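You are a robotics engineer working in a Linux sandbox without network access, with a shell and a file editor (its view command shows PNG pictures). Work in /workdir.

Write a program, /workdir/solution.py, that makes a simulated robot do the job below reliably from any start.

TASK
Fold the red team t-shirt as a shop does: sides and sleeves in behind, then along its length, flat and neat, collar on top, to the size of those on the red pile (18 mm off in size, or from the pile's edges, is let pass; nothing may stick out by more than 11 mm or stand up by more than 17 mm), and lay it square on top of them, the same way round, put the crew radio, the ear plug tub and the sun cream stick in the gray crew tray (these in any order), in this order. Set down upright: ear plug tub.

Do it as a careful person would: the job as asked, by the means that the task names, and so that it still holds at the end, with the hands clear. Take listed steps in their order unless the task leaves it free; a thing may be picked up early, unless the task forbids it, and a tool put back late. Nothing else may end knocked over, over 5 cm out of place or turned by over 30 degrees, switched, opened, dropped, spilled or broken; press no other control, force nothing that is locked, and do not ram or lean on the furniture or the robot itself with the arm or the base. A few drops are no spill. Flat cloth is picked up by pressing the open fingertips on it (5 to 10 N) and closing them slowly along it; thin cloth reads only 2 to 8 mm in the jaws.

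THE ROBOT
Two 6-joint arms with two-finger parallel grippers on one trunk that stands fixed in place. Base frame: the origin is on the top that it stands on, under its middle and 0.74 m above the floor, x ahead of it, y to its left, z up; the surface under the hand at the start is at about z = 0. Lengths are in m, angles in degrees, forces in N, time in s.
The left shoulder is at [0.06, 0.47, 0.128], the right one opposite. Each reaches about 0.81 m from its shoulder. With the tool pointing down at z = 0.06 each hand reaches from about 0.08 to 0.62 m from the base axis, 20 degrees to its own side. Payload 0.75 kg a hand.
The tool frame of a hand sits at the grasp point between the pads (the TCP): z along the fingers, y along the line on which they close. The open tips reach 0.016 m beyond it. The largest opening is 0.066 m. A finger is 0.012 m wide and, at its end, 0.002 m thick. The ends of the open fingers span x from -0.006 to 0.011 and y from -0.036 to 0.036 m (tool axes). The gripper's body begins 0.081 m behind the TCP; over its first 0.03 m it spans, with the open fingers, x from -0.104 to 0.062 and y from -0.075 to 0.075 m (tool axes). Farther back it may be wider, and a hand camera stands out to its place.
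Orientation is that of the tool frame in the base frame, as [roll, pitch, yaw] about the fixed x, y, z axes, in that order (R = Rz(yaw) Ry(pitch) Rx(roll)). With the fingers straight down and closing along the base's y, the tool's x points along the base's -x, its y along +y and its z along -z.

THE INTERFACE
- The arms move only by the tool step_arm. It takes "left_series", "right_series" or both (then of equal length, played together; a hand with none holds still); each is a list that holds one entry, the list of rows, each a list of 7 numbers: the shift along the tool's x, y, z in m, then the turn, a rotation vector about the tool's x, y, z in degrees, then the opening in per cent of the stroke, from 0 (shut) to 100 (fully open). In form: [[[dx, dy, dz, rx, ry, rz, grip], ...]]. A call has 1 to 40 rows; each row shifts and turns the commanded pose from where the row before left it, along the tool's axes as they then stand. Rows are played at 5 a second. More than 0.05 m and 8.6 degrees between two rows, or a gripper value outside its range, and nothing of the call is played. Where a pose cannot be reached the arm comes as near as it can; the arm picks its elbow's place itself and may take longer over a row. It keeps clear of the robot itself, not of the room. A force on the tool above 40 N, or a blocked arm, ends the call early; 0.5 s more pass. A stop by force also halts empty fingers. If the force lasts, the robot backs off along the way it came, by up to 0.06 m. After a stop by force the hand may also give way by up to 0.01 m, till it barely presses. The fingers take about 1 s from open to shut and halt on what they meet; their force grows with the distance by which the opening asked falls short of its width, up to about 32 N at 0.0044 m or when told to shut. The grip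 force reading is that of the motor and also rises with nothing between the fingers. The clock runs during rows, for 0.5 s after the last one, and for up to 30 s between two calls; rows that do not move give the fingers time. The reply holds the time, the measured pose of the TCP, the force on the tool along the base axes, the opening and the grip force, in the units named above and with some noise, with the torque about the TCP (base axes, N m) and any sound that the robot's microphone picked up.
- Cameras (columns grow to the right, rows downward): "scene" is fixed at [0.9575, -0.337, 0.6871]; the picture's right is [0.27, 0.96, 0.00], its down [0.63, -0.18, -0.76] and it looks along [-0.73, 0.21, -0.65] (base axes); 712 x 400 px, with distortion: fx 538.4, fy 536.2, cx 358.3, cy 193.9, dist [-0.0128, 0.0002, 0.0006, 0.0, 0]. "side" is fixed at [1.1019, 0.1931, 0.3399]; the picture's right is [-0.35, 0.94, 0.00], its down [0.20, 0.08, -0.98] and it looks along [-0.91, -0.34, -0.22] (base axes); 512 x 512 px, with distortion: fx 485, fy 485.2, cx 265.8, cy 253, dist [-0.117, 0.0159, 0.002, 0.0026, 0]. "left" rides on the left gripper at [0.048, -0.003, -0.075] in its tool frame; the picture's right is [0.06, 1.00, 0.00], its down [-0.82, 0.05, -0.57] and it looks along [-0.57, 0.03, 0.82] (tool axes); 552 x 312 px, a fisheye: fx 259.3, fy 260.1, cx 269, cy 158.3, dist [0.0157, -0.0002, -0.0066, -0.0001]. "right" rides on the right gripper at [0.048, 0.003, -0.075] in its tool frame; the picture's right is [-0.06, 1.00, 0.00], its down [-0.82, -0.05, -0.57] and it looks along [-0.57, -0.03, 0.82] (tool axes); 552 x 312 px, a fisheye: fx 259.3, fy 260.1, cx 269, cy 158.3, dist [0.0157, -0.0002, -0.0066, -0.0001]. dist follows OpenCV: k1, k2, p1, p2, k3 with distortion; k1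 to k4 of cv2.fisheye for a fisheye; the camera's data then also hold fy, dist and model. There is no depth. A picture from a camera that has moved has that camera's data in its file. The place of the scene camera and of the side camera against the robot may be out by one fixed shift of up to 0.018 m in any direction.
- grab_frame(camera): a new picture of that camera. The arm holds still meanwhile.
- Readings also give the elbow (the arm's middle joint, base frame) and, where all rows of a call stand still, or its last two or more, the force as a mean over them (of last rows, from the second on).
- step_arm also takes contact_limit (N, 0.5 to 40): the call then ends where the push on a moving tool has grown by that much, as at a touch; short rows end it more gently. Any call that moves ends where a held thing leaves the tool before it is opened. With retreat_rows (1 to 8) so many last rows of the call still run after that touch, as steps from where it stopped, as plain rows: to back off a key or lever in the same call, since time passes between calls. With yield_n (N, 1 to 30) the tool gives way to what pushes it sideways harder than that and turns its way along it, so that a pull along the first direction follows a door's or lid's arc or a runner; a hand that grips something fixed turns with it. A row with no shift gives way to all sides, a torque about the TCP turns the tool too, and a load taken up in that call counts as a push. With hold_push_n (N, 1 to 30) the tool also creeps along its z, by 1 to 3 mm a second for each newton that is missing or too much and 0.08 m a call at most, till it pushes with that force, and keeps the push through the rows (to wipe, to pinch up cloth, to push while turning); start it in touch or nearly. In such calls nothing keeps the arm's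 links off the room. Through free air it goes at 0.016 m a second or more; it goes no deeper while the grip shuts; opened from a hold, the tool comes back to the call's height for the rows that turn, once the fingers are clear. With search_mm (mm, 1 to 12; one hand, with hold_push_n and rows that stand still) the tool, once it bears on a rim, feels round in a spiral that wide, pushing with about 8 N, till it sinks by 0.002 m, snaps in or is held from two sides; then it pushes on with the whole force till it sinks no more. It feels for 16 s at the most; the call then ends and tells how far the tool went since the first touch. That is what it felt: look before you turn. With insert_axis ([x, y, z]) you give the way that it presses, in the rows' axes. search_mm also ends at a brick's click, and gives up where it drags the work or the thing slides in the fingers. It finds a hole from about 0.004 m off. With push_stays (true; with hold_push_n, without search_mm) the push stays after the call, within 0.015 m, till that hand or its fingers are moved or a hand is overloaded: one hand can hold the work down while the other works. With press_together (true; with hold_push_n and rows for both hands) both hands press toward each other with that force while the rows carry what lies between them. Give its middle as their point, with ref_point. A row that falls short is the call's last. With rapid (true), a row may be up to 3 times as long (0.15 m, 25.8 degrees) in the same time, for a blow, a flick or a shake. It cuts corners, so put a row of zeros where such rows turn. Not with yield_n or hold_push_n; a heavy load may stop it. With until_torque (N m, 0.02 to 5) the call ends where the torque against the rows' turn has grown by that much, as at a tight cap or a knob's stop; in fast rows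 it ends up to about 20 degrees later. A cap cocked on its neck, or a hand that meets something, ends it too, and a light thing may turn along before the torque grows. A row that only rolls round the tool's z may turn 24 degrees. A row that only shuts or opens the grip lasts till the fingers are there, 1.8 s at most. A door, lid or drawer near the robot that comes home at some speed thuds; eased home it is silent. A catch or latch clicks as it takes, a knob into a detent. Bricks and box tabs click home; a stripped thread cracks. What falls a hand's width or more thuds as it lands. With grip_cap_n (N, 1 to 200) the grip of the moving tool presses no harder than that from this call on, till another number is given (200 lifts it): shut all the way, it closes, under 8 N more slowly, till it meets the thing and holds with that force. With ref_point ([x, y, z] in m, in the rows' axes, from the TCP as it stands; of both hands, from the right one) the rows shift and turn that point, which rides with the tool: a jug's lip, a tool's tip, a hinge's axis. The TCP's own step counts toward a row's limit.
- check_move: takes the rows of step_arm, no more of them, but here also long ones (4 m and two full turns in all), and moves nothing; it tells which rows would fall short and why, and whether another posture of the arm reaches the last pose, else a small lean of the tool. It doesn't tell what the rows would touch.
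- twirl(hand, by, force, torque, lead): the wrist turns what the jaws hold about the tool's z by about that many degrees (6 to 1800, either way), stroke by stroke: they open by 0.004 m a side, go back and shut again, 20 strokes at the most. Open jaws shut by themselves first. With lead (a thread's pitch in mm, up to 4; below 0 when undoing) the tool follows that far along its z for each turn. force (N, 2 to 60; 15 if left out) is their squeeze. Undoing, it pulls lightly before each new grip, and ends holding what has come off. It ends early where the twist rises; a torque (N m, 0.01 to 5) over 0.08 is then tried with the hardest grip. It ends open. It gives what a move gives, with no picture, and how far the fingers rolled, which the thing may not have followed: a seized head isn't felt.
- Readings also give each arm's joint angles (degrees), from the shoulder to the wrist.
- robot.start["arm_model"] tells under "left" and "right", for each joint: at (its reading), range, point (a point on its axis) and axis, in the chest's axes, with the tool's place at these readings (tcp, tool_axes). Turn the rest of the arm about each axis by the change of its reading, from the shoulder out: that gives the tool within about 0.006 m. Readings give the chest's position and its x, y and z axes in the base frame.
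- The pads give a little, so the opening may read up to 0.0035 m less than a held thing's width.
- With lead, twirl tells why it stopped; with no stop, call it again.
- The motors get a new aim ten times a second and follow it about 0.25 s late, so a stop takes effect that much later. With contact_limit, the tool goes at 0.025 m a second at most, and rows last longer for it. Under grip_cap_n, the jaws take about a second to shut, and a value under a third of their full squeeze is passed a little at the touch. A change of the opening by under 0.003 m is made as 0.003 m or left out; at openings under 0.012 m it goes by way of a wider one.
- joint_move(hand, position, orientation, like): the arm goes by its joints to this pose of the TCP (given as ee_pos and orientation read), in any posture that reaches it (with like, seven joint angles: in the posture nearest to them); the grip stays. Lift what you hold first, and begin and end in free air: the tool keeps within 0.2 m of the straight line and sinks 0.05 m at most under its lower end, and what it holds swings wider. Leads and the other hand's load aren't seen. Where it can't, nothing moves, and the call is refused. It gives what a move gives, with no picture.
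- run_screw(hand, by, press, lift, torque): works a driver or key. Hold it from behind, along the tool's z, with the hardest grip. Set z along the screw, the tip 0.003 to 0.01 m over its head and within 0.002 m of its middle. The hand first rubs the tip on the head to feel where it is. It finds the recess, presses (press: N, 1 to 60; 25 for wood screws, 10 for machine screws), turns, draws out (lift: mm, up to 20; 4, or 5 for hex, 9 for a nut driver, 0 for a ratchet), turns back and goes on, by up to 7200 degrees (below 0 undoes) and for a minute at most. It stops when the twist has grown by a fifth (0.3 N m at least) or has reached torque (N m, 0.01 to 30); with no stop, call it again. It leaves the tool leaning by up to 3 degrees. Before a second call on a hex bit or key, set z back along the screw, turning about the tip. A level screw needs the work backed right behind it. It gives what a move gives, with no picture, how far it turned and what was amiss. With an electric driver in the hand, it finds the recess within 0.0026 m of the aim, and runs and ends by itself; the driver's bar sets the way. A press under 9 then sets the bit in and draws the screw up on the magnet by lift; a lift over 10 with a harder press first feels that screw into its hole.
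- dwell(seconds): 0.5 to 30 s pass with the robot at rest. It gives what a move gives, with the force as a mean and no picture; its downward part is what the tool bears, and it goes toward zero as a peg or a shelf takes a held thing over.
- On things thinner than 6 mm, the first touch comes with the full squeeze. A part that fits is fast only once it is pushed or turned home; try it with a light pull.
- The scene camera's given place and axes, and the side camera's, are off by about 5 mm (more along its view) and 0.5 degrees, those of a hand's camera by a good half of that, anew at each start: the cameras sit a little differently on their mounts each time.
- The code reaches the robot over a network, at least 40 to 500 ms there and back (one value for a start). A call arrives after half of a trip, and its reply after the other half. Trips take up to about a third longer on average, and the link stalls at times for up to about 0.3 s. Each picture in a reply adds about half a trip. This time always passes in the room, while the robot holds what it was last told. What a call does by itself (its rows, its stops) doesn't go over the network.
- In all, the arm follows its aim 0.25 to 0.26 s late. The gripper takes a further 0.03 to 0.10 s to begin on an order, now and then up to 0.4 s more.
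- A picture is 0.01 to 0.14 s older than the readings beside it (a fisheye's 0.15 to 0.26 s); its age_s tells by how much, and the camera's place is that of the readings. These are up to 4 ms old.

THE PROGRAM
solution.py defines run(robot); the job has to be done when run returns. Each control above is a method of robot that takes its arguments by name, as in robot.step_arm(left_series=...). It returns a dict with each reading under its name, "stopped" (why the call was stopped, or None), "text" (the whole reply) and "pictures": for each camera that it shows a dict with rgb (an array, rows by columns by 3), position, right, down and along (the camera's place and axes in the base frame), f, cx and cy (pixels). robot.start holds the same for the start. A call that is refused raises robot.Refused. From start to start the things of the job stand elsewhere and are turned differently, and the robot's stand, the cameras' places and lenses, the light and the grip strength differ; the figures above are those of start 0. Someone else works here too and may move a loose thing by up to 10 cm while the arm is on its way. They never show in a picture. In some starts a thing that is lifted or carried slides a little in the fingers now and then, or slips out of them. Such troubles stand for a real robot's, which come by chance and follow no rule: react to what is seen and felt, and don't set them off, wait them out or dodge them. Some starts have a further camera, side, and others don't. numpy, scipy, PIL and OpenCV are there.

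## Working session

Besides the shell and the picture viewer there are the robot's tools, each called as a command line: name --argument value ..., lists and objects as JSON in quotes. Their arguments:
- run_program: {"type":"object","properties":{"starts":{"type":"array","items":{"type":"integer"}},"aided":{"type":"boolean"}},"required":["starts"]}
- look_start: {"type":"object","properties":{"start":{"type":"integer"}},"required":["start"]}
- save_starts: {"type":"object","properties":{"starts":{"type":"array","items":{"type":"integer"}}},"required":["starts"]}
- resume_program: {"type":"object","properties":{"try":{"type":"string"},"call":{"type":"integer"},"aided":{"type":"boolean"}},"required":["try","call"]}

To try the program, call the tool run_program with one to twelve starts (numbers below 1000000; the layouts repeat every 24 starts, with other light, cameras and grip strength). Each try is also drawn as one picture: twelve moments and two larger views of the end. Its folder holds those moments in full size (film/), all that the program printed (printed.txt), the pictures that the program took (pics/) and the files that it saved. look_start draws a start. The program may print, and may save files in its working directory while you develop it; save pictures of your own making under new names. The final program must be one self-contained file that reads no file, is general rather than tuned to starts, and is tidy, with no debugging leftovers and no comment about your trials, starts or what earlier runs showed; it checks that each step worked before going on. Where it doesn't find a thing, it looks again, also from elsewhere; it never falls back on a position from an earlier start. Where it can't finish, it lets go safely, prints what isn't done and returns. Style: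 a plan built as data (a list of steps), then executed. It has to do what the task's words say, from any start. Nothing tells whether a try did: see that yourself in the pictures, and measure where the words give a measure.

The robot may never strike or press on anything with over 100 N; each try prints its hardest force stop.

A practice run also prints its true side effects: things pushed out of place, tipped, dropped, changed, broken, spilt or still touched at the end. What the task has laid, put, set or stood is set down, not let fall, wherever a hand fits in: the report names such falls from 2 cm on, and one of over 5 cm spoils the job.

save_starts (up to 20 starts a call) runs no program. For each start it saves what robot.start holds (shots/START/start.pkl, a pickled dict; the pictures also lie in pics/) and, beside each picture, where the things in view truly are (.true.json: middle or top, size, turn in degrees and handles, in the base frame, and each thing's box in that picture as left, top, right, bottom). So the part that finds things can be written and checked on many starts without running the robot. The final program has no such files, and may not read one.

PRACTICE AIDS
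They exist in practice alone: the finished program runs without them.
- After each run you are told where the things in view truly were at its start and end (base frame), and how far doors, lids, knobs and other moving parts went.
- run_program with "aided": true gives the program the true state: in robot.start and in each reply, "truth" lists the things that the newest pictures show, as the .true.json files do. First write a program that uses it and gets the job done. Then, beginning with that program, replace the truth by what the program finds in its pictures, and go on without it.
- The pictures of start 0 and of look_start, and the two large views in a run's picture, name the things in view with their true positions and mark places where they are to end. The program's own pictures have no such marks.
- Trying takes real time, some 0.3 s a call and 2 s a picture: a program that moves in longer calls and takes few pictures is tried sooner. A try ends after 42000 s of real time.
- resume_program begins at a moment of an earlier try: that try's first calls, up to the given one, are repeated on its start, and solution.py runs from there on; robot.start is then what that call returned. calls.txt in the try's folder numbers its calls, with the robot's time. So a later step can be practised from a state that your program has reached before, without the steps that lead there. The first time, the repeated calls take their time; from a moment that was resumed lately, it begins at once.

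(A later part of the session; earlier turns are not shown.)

View /workdir/runs/158_start693/film.png

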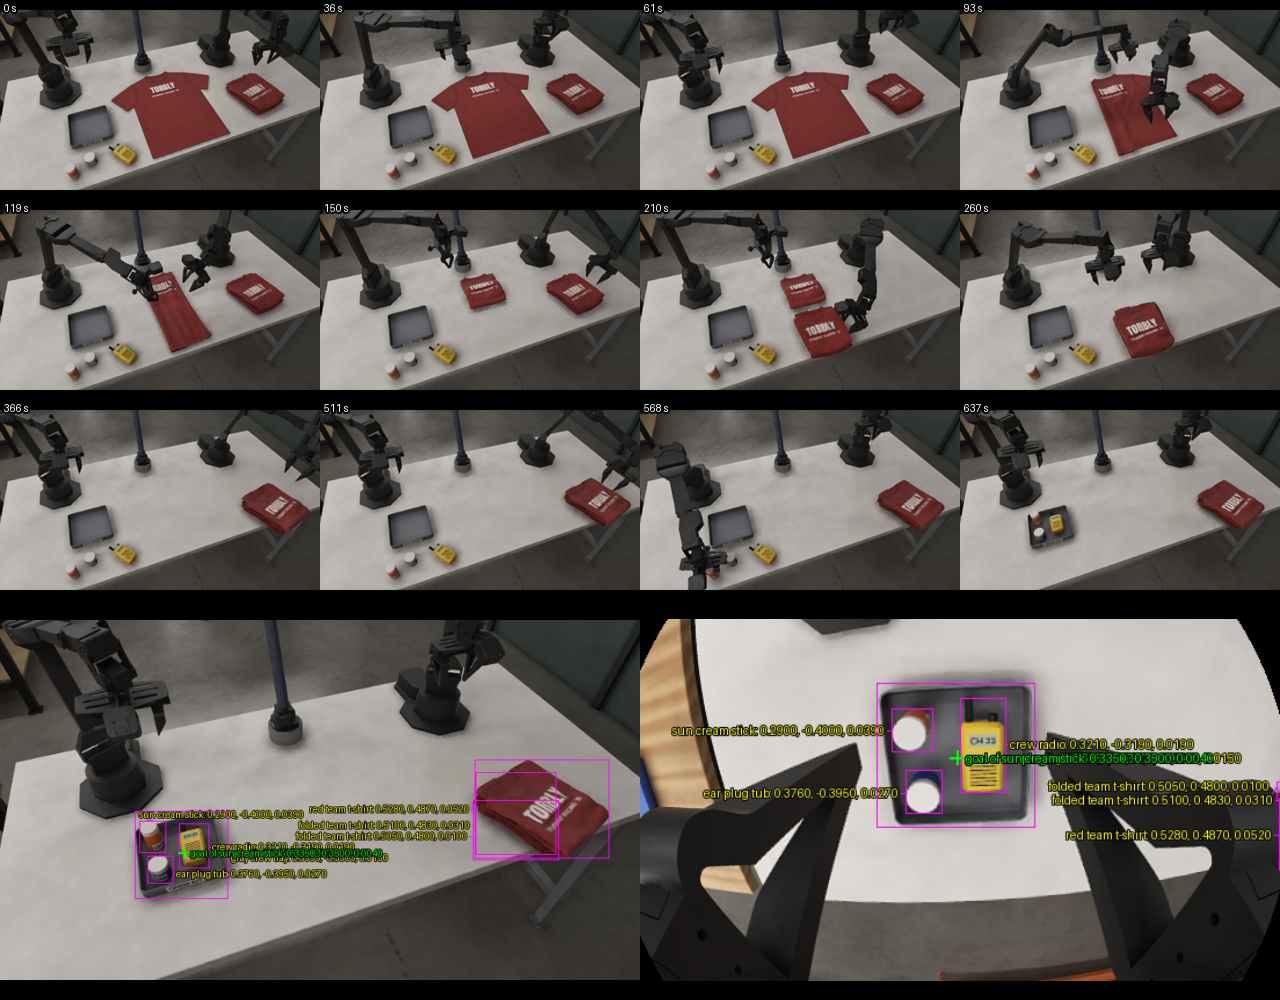

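```bash
cd /workdir && cat src/60_pile.py
```

```text
# ---------------------------------------------------------------- the pile
# The pile stands where only the left hand reaches. It is pushed to where both do, and back afterwards.

PILE_OUTLINE = prism([(-0.111, 0.092), (-0.088, 0.102), (0.02, 0.102), (0.110, 0.091), (0.116, 0.018), (0.106, -0.098),
                      (-0.04, -0.107), (-0.090, -0.106), (-0.100, -0.091), (-0.119, -0.091)], 0.008, 0.031)
PILE_SIZE, PILE_HEIGHT = (0.215, 0.244), 0.041
PILE_OFFSET = 0.005             # of its outline's origin beyond the middle of its top
PILE_GAP = 0.031                # left between the shirt's fold and the pile
# A face to push on: the way in which that moves the pile, how far from its middle the fingertips then are,
# how far they may be to one side, how far before it they come down, and how far they clear the table.
# Higher up they climb the pile's sloping sides.
Face = namedtuple("Face", "way depth leeway gap clearance")
LEFT_FACE, RIGHT_FACE = Face(-93, 0.104, 0.05, 0.02, 0.002), Face(95, 0.101, 0.075, 0.02, 0.002)
NEAR_FACE, FAR_FACE = Face(0, 0.122, 0.05, 0.02, 0.0035), Face(178, 0.127, 0.05, 0.03, 0.002)
# A push: its length, the way's bend (1/m) at its start and end, and by how many degrees the way slants to the face.
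Push = namedtuple("Push", "length first last slant")
PUSH_STATIONS = 10
LONGEST_PUSH = 0.12             # between two looks
HANDOVER = Frame(0.45, 0.35, 0)     # the end of the lane along which the left hand's reach begins before the right one's ends
TURNING_ARM = 0.011             # a push this far beside the middle bends the pile's way by 1/m
STRAY_TURN = np.radians(8)      # a push that has to be made beside its best place ends when it has turned the pile this much
TIP_CORNERS = np.array([-0.002, 0.0085])        # along the tool's x
PILE_LOOKS = [(0.26, 0.45, 0.28, 0), (0.28, 0.28, 0.28, -10), (0.32, 0.58, 0.26, 10)]


def look_over(rig, frame, hand="left"):
    """A picture with all of the pile in it."""
    way = frame.at(0, 0) - rig.arms[hand].shoulder
    yaw, far = np.degrees(np.arctan2(way[1], way[0])), np.clip(np.hypot(*way[:2]) - 0.36, 0, 0.25)
    tip = frame.at(0, 0, 0.28 - 0.12 * far) - (0.08 + 0.36 * far) * heading(yaw)
    return look_from(rig, {hand: Pose(tip, tool_axes(yaw, 92 * far - 15), STROKE)})


def on_pile(shirt, pile):
    """The shirt as it would lie square on the pile."""
    return replace(shirt, frame=pile.shifted(-PILE_OFFSET - shirt.length / 2), level=PILE_HEIGHT)


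def fit_pile(job, views, guess):
    """Fit the pile's frame, by the shirt's outline once that lies on top."""
    if not job.shirt.level:
        return fit_place(views, RED, PILE_OUTLINE, guess)
    fit = fit_shirt(views, on_pile(job.shirt, guess))
    return fit._replace(values=fit.values.frame.shifted(PILE_OFFSET + fit.values.length / 2))


def find_pile(job):
    """Look down on the pile where it is thought to be, or else search for it."""
    rig = job.rig
    taken = [] if job.shirt.level else [job.shirt.outline()]
    for look in [None] * bool(job.pile) + PILE_LOOKS:
        guess = job.pile
        if look:
            views = look_from(rig, {"left": Pose(np.array(look[:3]), tool_axes(look[3], -10), STROKE)})
            guess, score = match_outline(views, RED, PILE_OUTLINE, range(-45, 46, 5), taken)
            if score < 0.45:
                continue
        fit = fit_pile(job, look_over(rig, guess), guess)
        if fit.seen > 0.45:
            job.pile = fit.values
            return job.pile
    raise Failed("the pile is not to be seen")


def note_pile(job):
    job.pile_home = find_pile(job)
    job.rig.park(["left"])


def pushed_along(pile, face, push):
    """The frames through which a push on one face moves the pile."""
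    share = np.linspace(0, 1, PUSH_STATIONS + 1)
    yaws = pile.yaw + np.degrees(push.length * (push.first * share + (push.last - push.first) * share ** 2 / 2))
    way = np.radians((yaws[1:] + yaws[:-1]) / 2 + face.way + push.slant)
    x, y = np.cumsum(np.c_[[pile.x, pile.y], np.stack([np.cos(way), np.sin(way)]) * push.length / PUSH_STATIONS], 1)
    return [Frame(*values) for values in zip(x, y, yaws)]


def plan_push(pile, face, cost):
    """The push whose frames have the least cost, the shorter and straighter the better."""
    def effort(values):
        push = Push(*values)
        crookedness = (push.first ** 2 + push.last ** 2) / 4 + push.slant ** 2 / 25
        return cost(pushed_along(pile, face, push)) + push.length * (1 + crookedness)

    bends = (-3, -1, 1, 3)
    starts = [(length, first, last, 1) for length in np.arange(0.02, 0.55, 0.04) for first in bends for last in bends]
    bounds = [(0, 0.55), (-4, 4), (-4, 4), (-7, 7)]
    return Push(*optimize.minimize(effort, min(starts, key=effort), bounds=bounds, method="L-BFGS-B").x)


def at_face(job, hand, face, pile, aside, gap=0.0):
    """The pose with both open fingertips at the foot of a face, or None if that is out of reach."""
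    arm, yaw = job.rig.arms[hand], pile.yaw + face.way
    foot = pile.at(0, 0, face.clearance + job.push_lift) - (face.depth + gap) * heading(yaw) - aside * heading(yaw + 90)
    best_lean = 18 if face is LEFT_FACE and not job.shirt.level else 28
    for lean in sorted(range(8, 51, 2), key=lambda lean: abs(lean - best_lean)):
        axes = tool_axes(yaw - 180, -lean) if face is FAR_FACE else tool_axes(yaw, lean)
        pose = Pose(foot - min(TIP_CORNERS * axes[2, 0]) * UP, axes, STROKE)
        if arm.reaches(pose):
            return pose
    return None


def pushing_way(job, face, push):
    """The hand that gets farther with a push and its poses, from just before the face on. None if neither reaches."""
    frames = pushed_along(job.pile, face, push)
    best_aside = TURNING_ARM * (push.first + push.last) / 2 + face.depth * np.tan(np.radians(push.slant))
    asides = np.clip([best_aside, *np.linspace(-0.08, 0.08, 9)], -face.leeway, face.leeway)
    for aside in sorted(asides, key=lambda aside: abs(aside - best_aside)):
        stray = np.linspace(0, push.length, len(frames)) * abs(aside - best_aside) / TURNING_ARM
        stations = frames[:max(3, np.sum(stray <= STRAY_TURN))]
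        ways = {hand: list(takewhile(bool, [at_face(job, hand, face, frames[0], aside, face.gap)]
                                     + [at_face(job, hand, face, frame, aside) for frame in stations])) for hand in HANDS}
        hand = max(HANDS, key=lambda hand: len(ways[hand]))
        if len(ways[hand]) > 3:
            return hand, ways[hand]
    return None


def push_pile(job, face, push, longest=LONGEST_PUSH):
    """Do the first part of a push and look where the pile has got to."""
    rig, share = job.rig, min(1, longest / max(push.length, 0.001))
    push = push._replace(length=share * push.length + job.push_extra, last=push.first + share * (push.last - push.first))
    frames, found = pushed_along(job.pile, face, push), pushing_way(job, face, push)
    if not found:
        raise Failed("no hand reaches the side of the pile")
    hand, (start, *way) = found
    if hand == "right":
        rig.park(["left"])
    approach = [start._replace(tip=start.tip + rise * UP) for rise in (0.12, 0.03)]
    stop = rig.play(rig.route({hand: approach}, speed=0.2)) or rig.play(rig.route({hand: [start] + way}, speed=0.08))
    tip = rig.where(hand).tip
    caught = stop and np.linalg.norm(tip - start.tip) < face.gap + 0.03
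    job.push_lift = min(job.push_lift + 0.002, 0.006) if caught else 0
    job.pile = frames[min(range(len(way)), key=lambda i: np.linalg.norm(way[i].tip - tip))]
    back = -0.02 * heading(job.pile.yaw + face.way)
    rig.move({hand: [Pose(tip + back + 0.008 * UP), Pose(tip + back + 0.12 * UP)]}, speed=0.2)
    if hand == "right" or stop:
        rig.park([hand])
    fell_short = off_by(find_pile(job), frames[0], 0.002, 0.002, 1) < 1 and not stop
    job.push_extra = min(job.push_extra + 0.006, 0.018) if fell_short else 0


def fetch_pile(job):
    """Push the pile round the gathered shirt till it stands in line with it, just beyond its fold."""
    shirt = job.shirt
    job.pile_home = find_pile(job)
    goal = shirt.frame.shifted(shirt.length + PILE_GAP + 0.118)
    keep_clear = points_along(shirt.outline()[:, :2], 40)

    def crowding(frames):
        room = min((np.abs(pile.to_own(keep_clear)) - [0.118, 0.105]).max(1).min() for pile in frames[2::2])
        return (max(0, PILE_GAP - 0.007 - room) / 0.003) ** 2

    def toward(goal, *passes):
        return lambda frames: off_by(frames[-1], goal, *passes) + crowding(frames)

    corner = Frame(*goal.at(0.004, 0.265)[:2], goal.yaw + 4)
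    for _ in range(16):
        along, aside = goal.to_own(job.pile.at(0, 0))
        if along < 0.045 and abs(aside) < 0.008 and abs(job.pile.yaw - goal.yaw) < 4.5:
            return job.rig.park(["left"])
        if aside > 0.285:
            face, cost = LEFT_FACE, toward(corner, 0.04, 0.005, 4)
        elif aside > 0.22 and along < -0.005:
            face, cost = NEAR_FACE, toward(corner, 0.005, 0.03, 3)
        else:
            face, cost = LEFT_FACE if aside > 0 else RIGHT_FACE, toward(goal, 0.012, 0.004, 2)
        push_pile(job, face, plan_push(job.pile, face, cost))
    raise Failed("the pile does not get in line with the shirt")


# The fold's way onto the pile, one point a row: along the pile from its middle, and the height.
# A flatter climb shoves the pile's top shirt along, and a steeper one lets the side folds fall open.
LAYING_STROKE = [(-0.152, 0.035), (-0.143, 0.062), (-0.128, 0.098), (-0.108, 0.14), (-0.083, 0.19), (-0.06, 0.237),
                 (-0.01, 0.212), (0.04, 0.168), (0.072, 0.125), (0.089, 0.092), (0.097, 0.074), (0.101, 0.06)]
PRINT_SLANT = 1.1               # of the print to the gathered shirt's outline
GRIP_SLANT = -0.4               # to the print, of the line on which the fold is pinched; both halves hang in line from it
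LETTERS_TO_GRIP = 0.066         # from the print's small letters to that line


def cloth_aside(view, pile, side):
    """How far from the pile's axis there is cloth on one side. The far end, which is never the wider one, is left out."""
    asides = np.arange(0.06, 0.2, 0.001)
    grid = [[pile.at(u, side * v, PILE_HEIGHT + 0.017) for v in asides] for u in np.arange(-0.16, 0.03, 0.005)]
    return np.max(asides * (view.sample(view.mask(RED), grid) > 0.5))


def check_on_pile(job, tolerance):
    """Look down on both sides of the shirt; its edges have to be this near to the pile's.

    From these places both ends look nearer than they are, for the pile's foot shows and the fold is round.
    """
    rig, pile = job.rig, job.pile
    views = look_from(rig, {hand: Pose(pile.at(-0.15, 0.11 * arm.side, 0.2), tool_axes(pile.yaw), STROKE)
                            for hand, arm in rig.arms.items()})
    rig.park()
    fit = fit_shirt(views, job.shirt)
    job.shirt = fit.values
    along = pile.shifted(-PILE_OFFSET - 0.01).to_own(job.shirt.outline())[:, 0]
    asides = [cloth_aside(view, pile, arm.side) for view, arm in zip(views, rig.arms.values())]
    overhang = np.r_[asides, along.max(), -along.min()] - np.repeat(PILE_SIZE, 2) / 2
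    if fit.seen < 0.5 or np.abs(overhang).max() > tolerance:
        raise Failed("the shirt does not lie square on the pile")


def top_shirt_shift(job):
    """How far the pile's top shirt has been shoved along, by its far corners as the hands above them see them."""
    shifts, seen = np.arange(0, 0.04, 0.001), []
    for hand, arm in job.rig.arms.items():
        view = job.rig.look(hand)
        line = [[job.pile.at(0.109 + shift, 0.078 * arm.side, PILE_HEIGHT - 0.008) for shift in shifts]]
        seen.append(np.max(shifts * (view.sample(view.mask(RED), line) > 0.5)))
    return np.mean(seen)


def lay_on_pile(job):
    """Draw the fold up over the pile to its far edge. The near edge smooths out the lower half."""
    rig, shirt, pile = job.rig, job.shirt, job.pile
    room = shirt.frame.to_own(pile.at(-NEAR_FACE.depth, 0))[0]
    line = replace(shirt.frame.shifted(shirt.length - 0.014), yaw=shirt.frame.yaw + PRINT_SLANT)
    line = set_by_print(job, line, 0.028, LETTERS_TO_GRIP, np.minimum((-0.003, 0.007), room - shirt.length - 0.012))
    pinch(job, across(rig, replace(line, yaw=line.yaw + GRIP_SLANT), 0, CLOTH_Z + 0.004), 0.04)
    carry(rig, [across(rig, pile, along, z, 0.002) for along, z in LAYING_STROKE], rapid=True, speed=0.7, turn_speed=100)
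    # Where the top shirt has slid, follow it most of the way, for the one under it has stayed.
    shift = top_shirt_shift(job) - 0.005
    if shift > 0.002:
        job.pile, (along, z) = pile.shifted(shift), LAYING_STROKE[-1]
        carry(rig, [across(rig, pile, along + share * shift, z + rise, 0.002)
                    for share, rise in ((0.5, 0.006), (1, 0))], speed=0.08)
    leave_fold(rig, heading(pile.yaw))
    job.shirt = on_pile(replace(shirt, edges=dict.fromkeys(shirt.edges, FOLDED_EDGE), skew=0), job.pile)
    check_on_pile(job, 0.035)


def smooth_shirt(job):
    """Stroke outward over both ends with the open fingertips, which lays down side folds that stand up."""
    rig, frame, z = job.rig, job.shirt.frame, PILE_HEIGHT + 0.024
    for u in (0.068, 0.19):
        way = [{hand: Pose(frame.at(u, arm.side * v, z + rise), tool_axes(frame.yaw - 90 * arm.side, 38), 0.06)
                for hand, arm in rig.arms.items()}
               for v, rise in ((0.06, 0.065), (0.06, 0.01), (0.06, 0), (0.135, 0), (0.17, 0.065))]
        rig.move(in_turn(way[:2]), speed=TRAVEL)
        rig.move(in_turn(way[2:4]), speed=0.08)
        rig.move(in_turn(way[4:]), speed=TRAVEL)
    rig.park()
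    check_on_pile(job, 0.035)


def square_shirt(job):
    """Pat both sides in near the collar, where the loose layers spread."""
    rig, pile, z = job.rig, job.pile, PILE_HEIGHT + 0.004
    for u in (-0.075, -0.043):
        way = [{hand: Pose(pile.at(u, arm.side * v, z + rise), tool_axes(pile.yaw - 90 * arm.side, 10), STROKE)
                for hand, arm in rig.arms.items()}
               for v, rise in ((0.145, 0.08), (0.145, 0), (0.094, 0), (0.14, 0), (0.145, 0.08))]
        rig.move(in_turn(way[:2]), speed=TRAVEL)
        rig.move(in_turn(way[2:3]), speed=0.06, rest=1)
        rig.move(in_turn(way[3:]), speed=0.15)
    check_on_pile(job, 0.018)


def handover_push(job):
    """The push along the lane to where the left hand reaches the pile's right face. None if it does so now."""
    pile = job.pile
    beyond_reach = [way for way in np.arange(0, HANDOVER.y - pile.y, 0.01)
                    if not at_face(job, "left", RIGHT_FACE, pile.shifted(0, way), 0, RIGHT_FACE.gap)]
    if not beyond_reach:
        return None
    length = min(max(beyond_reach) + 0.04, LONGEST_PUSH)
    bend = np.clip(np.radians(HANDOVER.yaw - pile.yaw) / length, -4, 1.5)
    course = np.degrees(np.arctan2(0.2, HANDOVER.x - pile.x) - bend * length / 2)
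    return Push(length, bend, bend, np.clip(course - pile.yaw - RIGHT_FACE.way, 0, 12))


def return_pile(job):
    home = job.pile_home

    def cost(frames):
        return off_by(frames[-1], home, 0.008, 0.008, 4)

    for _ in range(20):
        if off_by(job.pile, home, 0.011, 0.011, 5) < 1:
            break
        face, push = RIGHT_FACE, handover_push(job)
        if not push:
            # The near face lies under the shirt's loose ends, so it is pushed only where there is need.
            faces = [RIGHT_FACE, FAR_FACE, LEFT_FACE] + [NEAR_FACE] * int(home.to_own(job.pile.at(0, 0))[0] < -0.025)
            choices = [(face, plan_push(job.pile, face, cost)) for face in faces]
            face, push = min((choice for choice in choices if pushing_way(job, *choice)),
                             key=lambda choice: cost(pushed_along(job.pile, *choice)), default=(RIGHT_FACE, Push(0, 0, 0, 0)))
            if cost(pushed_along(job.pile, face, push)) > cost([job.pile]) - 0.8:
                break
        # Close to the robot no hand gets at the near face, so the pile must not be pushed too far in.
        push_pile(job, face, push, max(0.025, 0.7 * push.length) if face is FAR_FACE else LONGEST_PUSH)
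    job.rig.park(["left"])
    if np.hypot(job.pile.x - home.x, job.pile.y - home.y) > 0.04 or abs(job.pile.yaw - home.yaw) > 25:
        raise Failed("the pile is not back in its place")
```

```bash
cd /workdir && sed -n 125,275p runs/158_start693/calls.txt | cut -c1-150; ls runs/158_start693 runs/158_start693/pics | tr '\n' ' ' | cut -c1-2500; cat dev/rp.py
```

```text
125 220.4 s grab_frame
126 220.6 s grab_frame
127 223.0 s step_arm
128 227.1 s step_arm
129 230.2 s step_arm
130 230.3 s grab_frame
131 230.5 s grab_frame
132 233.1 s step_arm
133 236.5 s step_arm
134 239.0 s step_arm
135 239.2 s grab_frame
136 239.4 s grab_frame
137 241.5 s step_arm
138 245.5 s step_arm
139 247.9 s step_arm
140 248.9 s step_arm
141 250.8 s step_arm
142 252.7 s step_arm
143 253.7 s step_arm
144 257.2 s step_arm
145 259.6 s step_arm
146 259.8 s grab_frame
147 260.0 s grab_frame
148 262.1 s step_arm
149 263.5 s step_arm
150 264.4 s step_arm
151 265.2 s joint_move
152 266.5 s step_arm
153 267.3 s step_arm
154 268.2 s joint_move
155 269.1 s step_arm
156 273.1 s step_arm
157 276.5 s step_arm
158 278.1 s step_arm
159 281.8 s step_arm
160 284.1 s step_arm
161 284.2 s grab_frame
162 286.1 s step_arm
163 290.2 s step_arm
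164 293.6 s step_arm
165 295.3 s step_arm
166 298.9 s step_arm
167 301.0 s step_arm
168 301.3 s grab_frame
169 306.3 s step_arm
170 309.8 s step_arm
171 311.2 s step_arm
172 315.7 s step_arm
173 315.8 s grab_frame
174 320.1 s step_arm
175 323.5 s step_arm
176 325.0 s step_arm
177 329.0 s step_arm
178 329.1 s grab_frame
179 333.9 s step_arm
180 337.5 s step_arm
181 338.9 s step_arm
182 342.8 s step_arm
183 342.9 s grab_frame
184 347.7 s step_arm
185 351.1 s step_arm
186 352.7 s step_arm
187 356.9 s step_arm
188 357.1 s grab_frame
189 361.4 s step_arm
190 364.8 s step_arm
191 366.3 s step_arm
192 370.1 s step_arm
193 370.3 s grab_frame
194 375.2 s step_arm
195 378.6 s step_arm
196 380.2 s step_arm
197 384.4 s step_arm
198 384.5 s grab_frame
199 388.9 s step_arm
200 392.4 s step_arm
201 394.0 s step_arm
202 397.9 s step_arm
203 398.0 s grab_frame
204 402.8 s step_arm
205 406.2 s step_arm
206 407.7 s step_arm
207 411.9 s step_arm
208 412.1 s grab_frame
209 416.4 s step_arm
210 419.9 s step_arm
211 421.3 s step_arm
212 425.1 s step_arm
213 425.3 s grab_frame
214 430.3 s step_arm
215 433.7 s step_arm
216 435.2 s step_arm
217 439.4 s step_arm
218 439.6 s grab_frame
219 443.9 s step_arm
220 447.4 s step_arm
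221 448.8 s step_arm
222 452.7 s step_arm
223 452.8 s grab_frame
224 457.8 s step_arm
225 461.2 s step_arm
226 462.6 s step_arm
227 467.1 s step_arm
228 467.2 s grab_frame
229 471.5 s step_arm
230 475.0 s step_arm
231 476.4 s step_arm
232 480.3 s step_arm
233 480.4 s grab_frame
234 485.4 s step_arm
235 488.8 s step_arm
236 490.2 s step_arm
237 494.7 s step_arm
238 494.8 s grab_frame
239 498.0 s step_arm
240 499.7 s step_arm
241 501.2 s step_arm
242 503.8 s step_arm
243 504.6 s joint_move
244 506.7 s step_arm
245 506.8 s grab_frame
246 511.2 s step_arm
247 514.7 s step_arm
248 516.1 s step_arm
249 520.1 s step_arm
250 520.3 s grab_frame
251 525.0 s step_arm
252 528.5 s step_arm
253 530.0 s step_arm
254 534.2 s step_arm
255 534.4 s grab_frame
256 538.7 s step_arm
257 542.2 s step_arm
258 543.7 s step_arm
259 547.5 s step_arm
260 547.6 s grab_frame
261 549.2 s step_arm
262 550.4 s step_arm
263 551.3 s step_arm
264 552.1 s joint_move
265 553.4 s step_arm
266 554.2 s step_arm
267 555.1 s joint_move
268 556.5 s step_arm
269 556.6 s grab_frame
270 559.2 s step_arm
271 560.4 s step_arm
272 560.5 s grab_frame
273 562.5 s step_arm
274 562.6 s grab_frame
275 564.8 s step_arm
runs/158_start693: cal.pkl calls.txt film film.png pics printed.txt solution.py  runs/158_start693/pics: 000_left.json 000_left.png 000_right.json 000_right.png 000_scene.json 000_scene.png 000_side.json 000_side.png 003_scene.json 003_scene.png 005_left.json 005_left.png 009_right.json 009_right.png 012_left.json 012_left.png 015_left.json 015_left.png 017_left.json 017_left.png 019_left.json 019_left.png 022_left.json 022_left.png 024_left.json 024_left.png 027_left.json 027_left.png 029_left.json 029_left.png 033_right.json 033_right.png 035_right.json 035_right.png 037_right.json 037_right.png 040_right.json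 040_right.png 042_right.json 042_right.png 044_right.json 044_right.png 047_right.json 047_right.png 050_right.json 050_right.png 054_left.json 054_left.png 056_left.json 056_left.png 060_left.json 060_left.png 061_right.json 061_right.png 062_scene.json 062_scene.png 073_left.json 073_left.png 074_right.json 074_right.png 077_right.json 077_right.png 078_left.json 078_left.png 079_scene.json 079_scene.png 090_left.json 090_left.png 091_right.json 091_right.png 094_left.json 094_left.png 095_right.json 095_right.png 096_scene.json 096_scene.png 109_left.json 109_left.png 110_right.json 110_right.png 112_left.json 112_left.png 119_left.json 119_left.png 125_left.json 125_left.png 131_left.json 131_left.png 137_left.json 137_left.png 143_left.json 143_left.png 149_left.json 149_left.png 152_left.json 152_left.png 153_right.json 153_right.png 154_scene.json 154_scene.png 158_left.json 158_left.png 159_right.json 159_right.png 164_left.json 164_left.png 165_right.json 165_right.png 177_left.json 177_left.png 178_right.json 178_right.png 193_left.json 193_left.png 201_left.json 201_left.png 207_left.json 207_left.png 213_left.json 213_left.png 218_left.json 218_left.png 224_left.json 224_left.png 230_left.json 230_left.png 235_left.json 235_left.png 241_left.json 241_left.png 247_left.json 247_left.png 252_left.json 252_left.png 258_left.json 258_left.png 263_left.json 263_left.png 269_left.json 269_left.png 274_left.json 274_left.png 280_left.json 280_left.png 287_left.json 287_left.png 293_left.json 293_left.png 298_left.json 298_left.png 304_left.json 304_left.png 313_right.json 313_right.png 316_right.json 316_right.png 318_right.json 318_right.png 322_right.json 322_right.png 324_right.json 324_right.png 330_right.json 330_right.png 332_right.json 332_right.png 335_right.json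 335_right.png 337_right.json 337_right.png 340_right.json 340_right.png 3
# offline replay of an unaided run: load(d) -> rig, views (calibrated)
import glob, json, sys, os, pickle
sys.path.insert(0,'/workdir/dev')
exec(''.join(open(f).read() for f in sorted(glob.glob('/workdir/src/[0-9]*.py'))))
np.set_printoptions(linewidth=200, suppress=True, precision=3)
def mount(h):
    s = 1 if h == 'left' else -1
    r = unit(np.array([0.06*s, .9982, 0])); a = unit(np.array([-.5732, .0345*s, .8188])); a = unit(a - r*(a@r))
    return np.array([.0475, -.003*s, -.075]), np.column_stack([r, np.cross(a, r), a])
class FakeRig:
    def __init__(s):
        s.arms = {n: Arm(n) for n in HANDS}; s.scene_errors = np.zeros(6); s.reply = {}
        for a in s.arms.values(): a.pose = a.rest_pose
def load(d):
    rig = FakeRig(); views = []
    for f in sorted(glob.glob(d + '/pics/*.png')):
        n, cam = os.path.basename(f)[:-4].split('_')
        if n == '000' or cam == 'side': continue
        p = json.load(open(f[:-4] + '.json')); p['rgb'] = cv2.imread(f)[:, :, ::-1].copy()
        if cam in HANDS:
            mp, mA = mount(cam); A = np.column_stack([p['right'], p['down'], p['along']]); U, _, Vt = np.linalg.svd(A); T = U @ Vt @ mA.T
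            rig.reply = {cam + '_ee_pos': np.array(p['position']) - T @ mp, cam + '_orientation': Rotation.from_matrix(T).as_euler('xyz', degrees=True)}
        v = View(rig, cam, p); v.n = int(n); views.append(v)
    cf = d + '/cal.pkl'
    if os.path.exists(cf): rig.scene_errors, rig.arms['left'].errors, rig.arms['right'].errors, rig.open = pickle.load(open(cf, 'rb'))
    else:
        rough, _ = match_outline(views[:3], RED, Shirt(Frame(0, 0, 0)).own_outline(), range(-30, 31, 3))
        rig.open = astuple(calibrate(rig, views[:19], rough))
        pickle.dump((rig.scene_errors, rig.arms['left'].errors, rig.arms['right'].errors, rig.open), open(cf, 'wb'))
    return rig, views
def cam(v):
    p, A = v.place(); c = dict(v.picture); c['position'] = p; c['right'], c['down'], c['along'] = A.T; c['name'] = v.camera; return c
def tip(v):
    tcp, A = v.rig.arms[v.camera].true_tcp(v.joints); return tcp + TIP * A[:, 2], np.degrees(np.arctan2(-A[0, 1], A[1, 1]))
def mm(x): return np.round(np.asarray(x, float) * 1e3).astype(int).tolist()
def fr(f): return f'({f.x*1e3:.0f},{f.y*1e3:.0f},{f.yaw:.1f})' if f else 'None'
def sh(s): return f'{fr(s.frame)} len {s.length*1e3:.0f} skew {s.skew*1e3:.0f} ' + ' '.join(f'{k}:{mm(v)}' for k, v in s.edges.items())
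if __name__ == '__main__':
    rig, views = load(glob.glob('/workdir/runs/' + sys.argv[1] + '*')[0]); print(rig.open)
    for v in views[19:]:
        if v.camera in HANDS: t, y = tip(v); print(v.n, v.camera, mm(t), round(y, 1))
```

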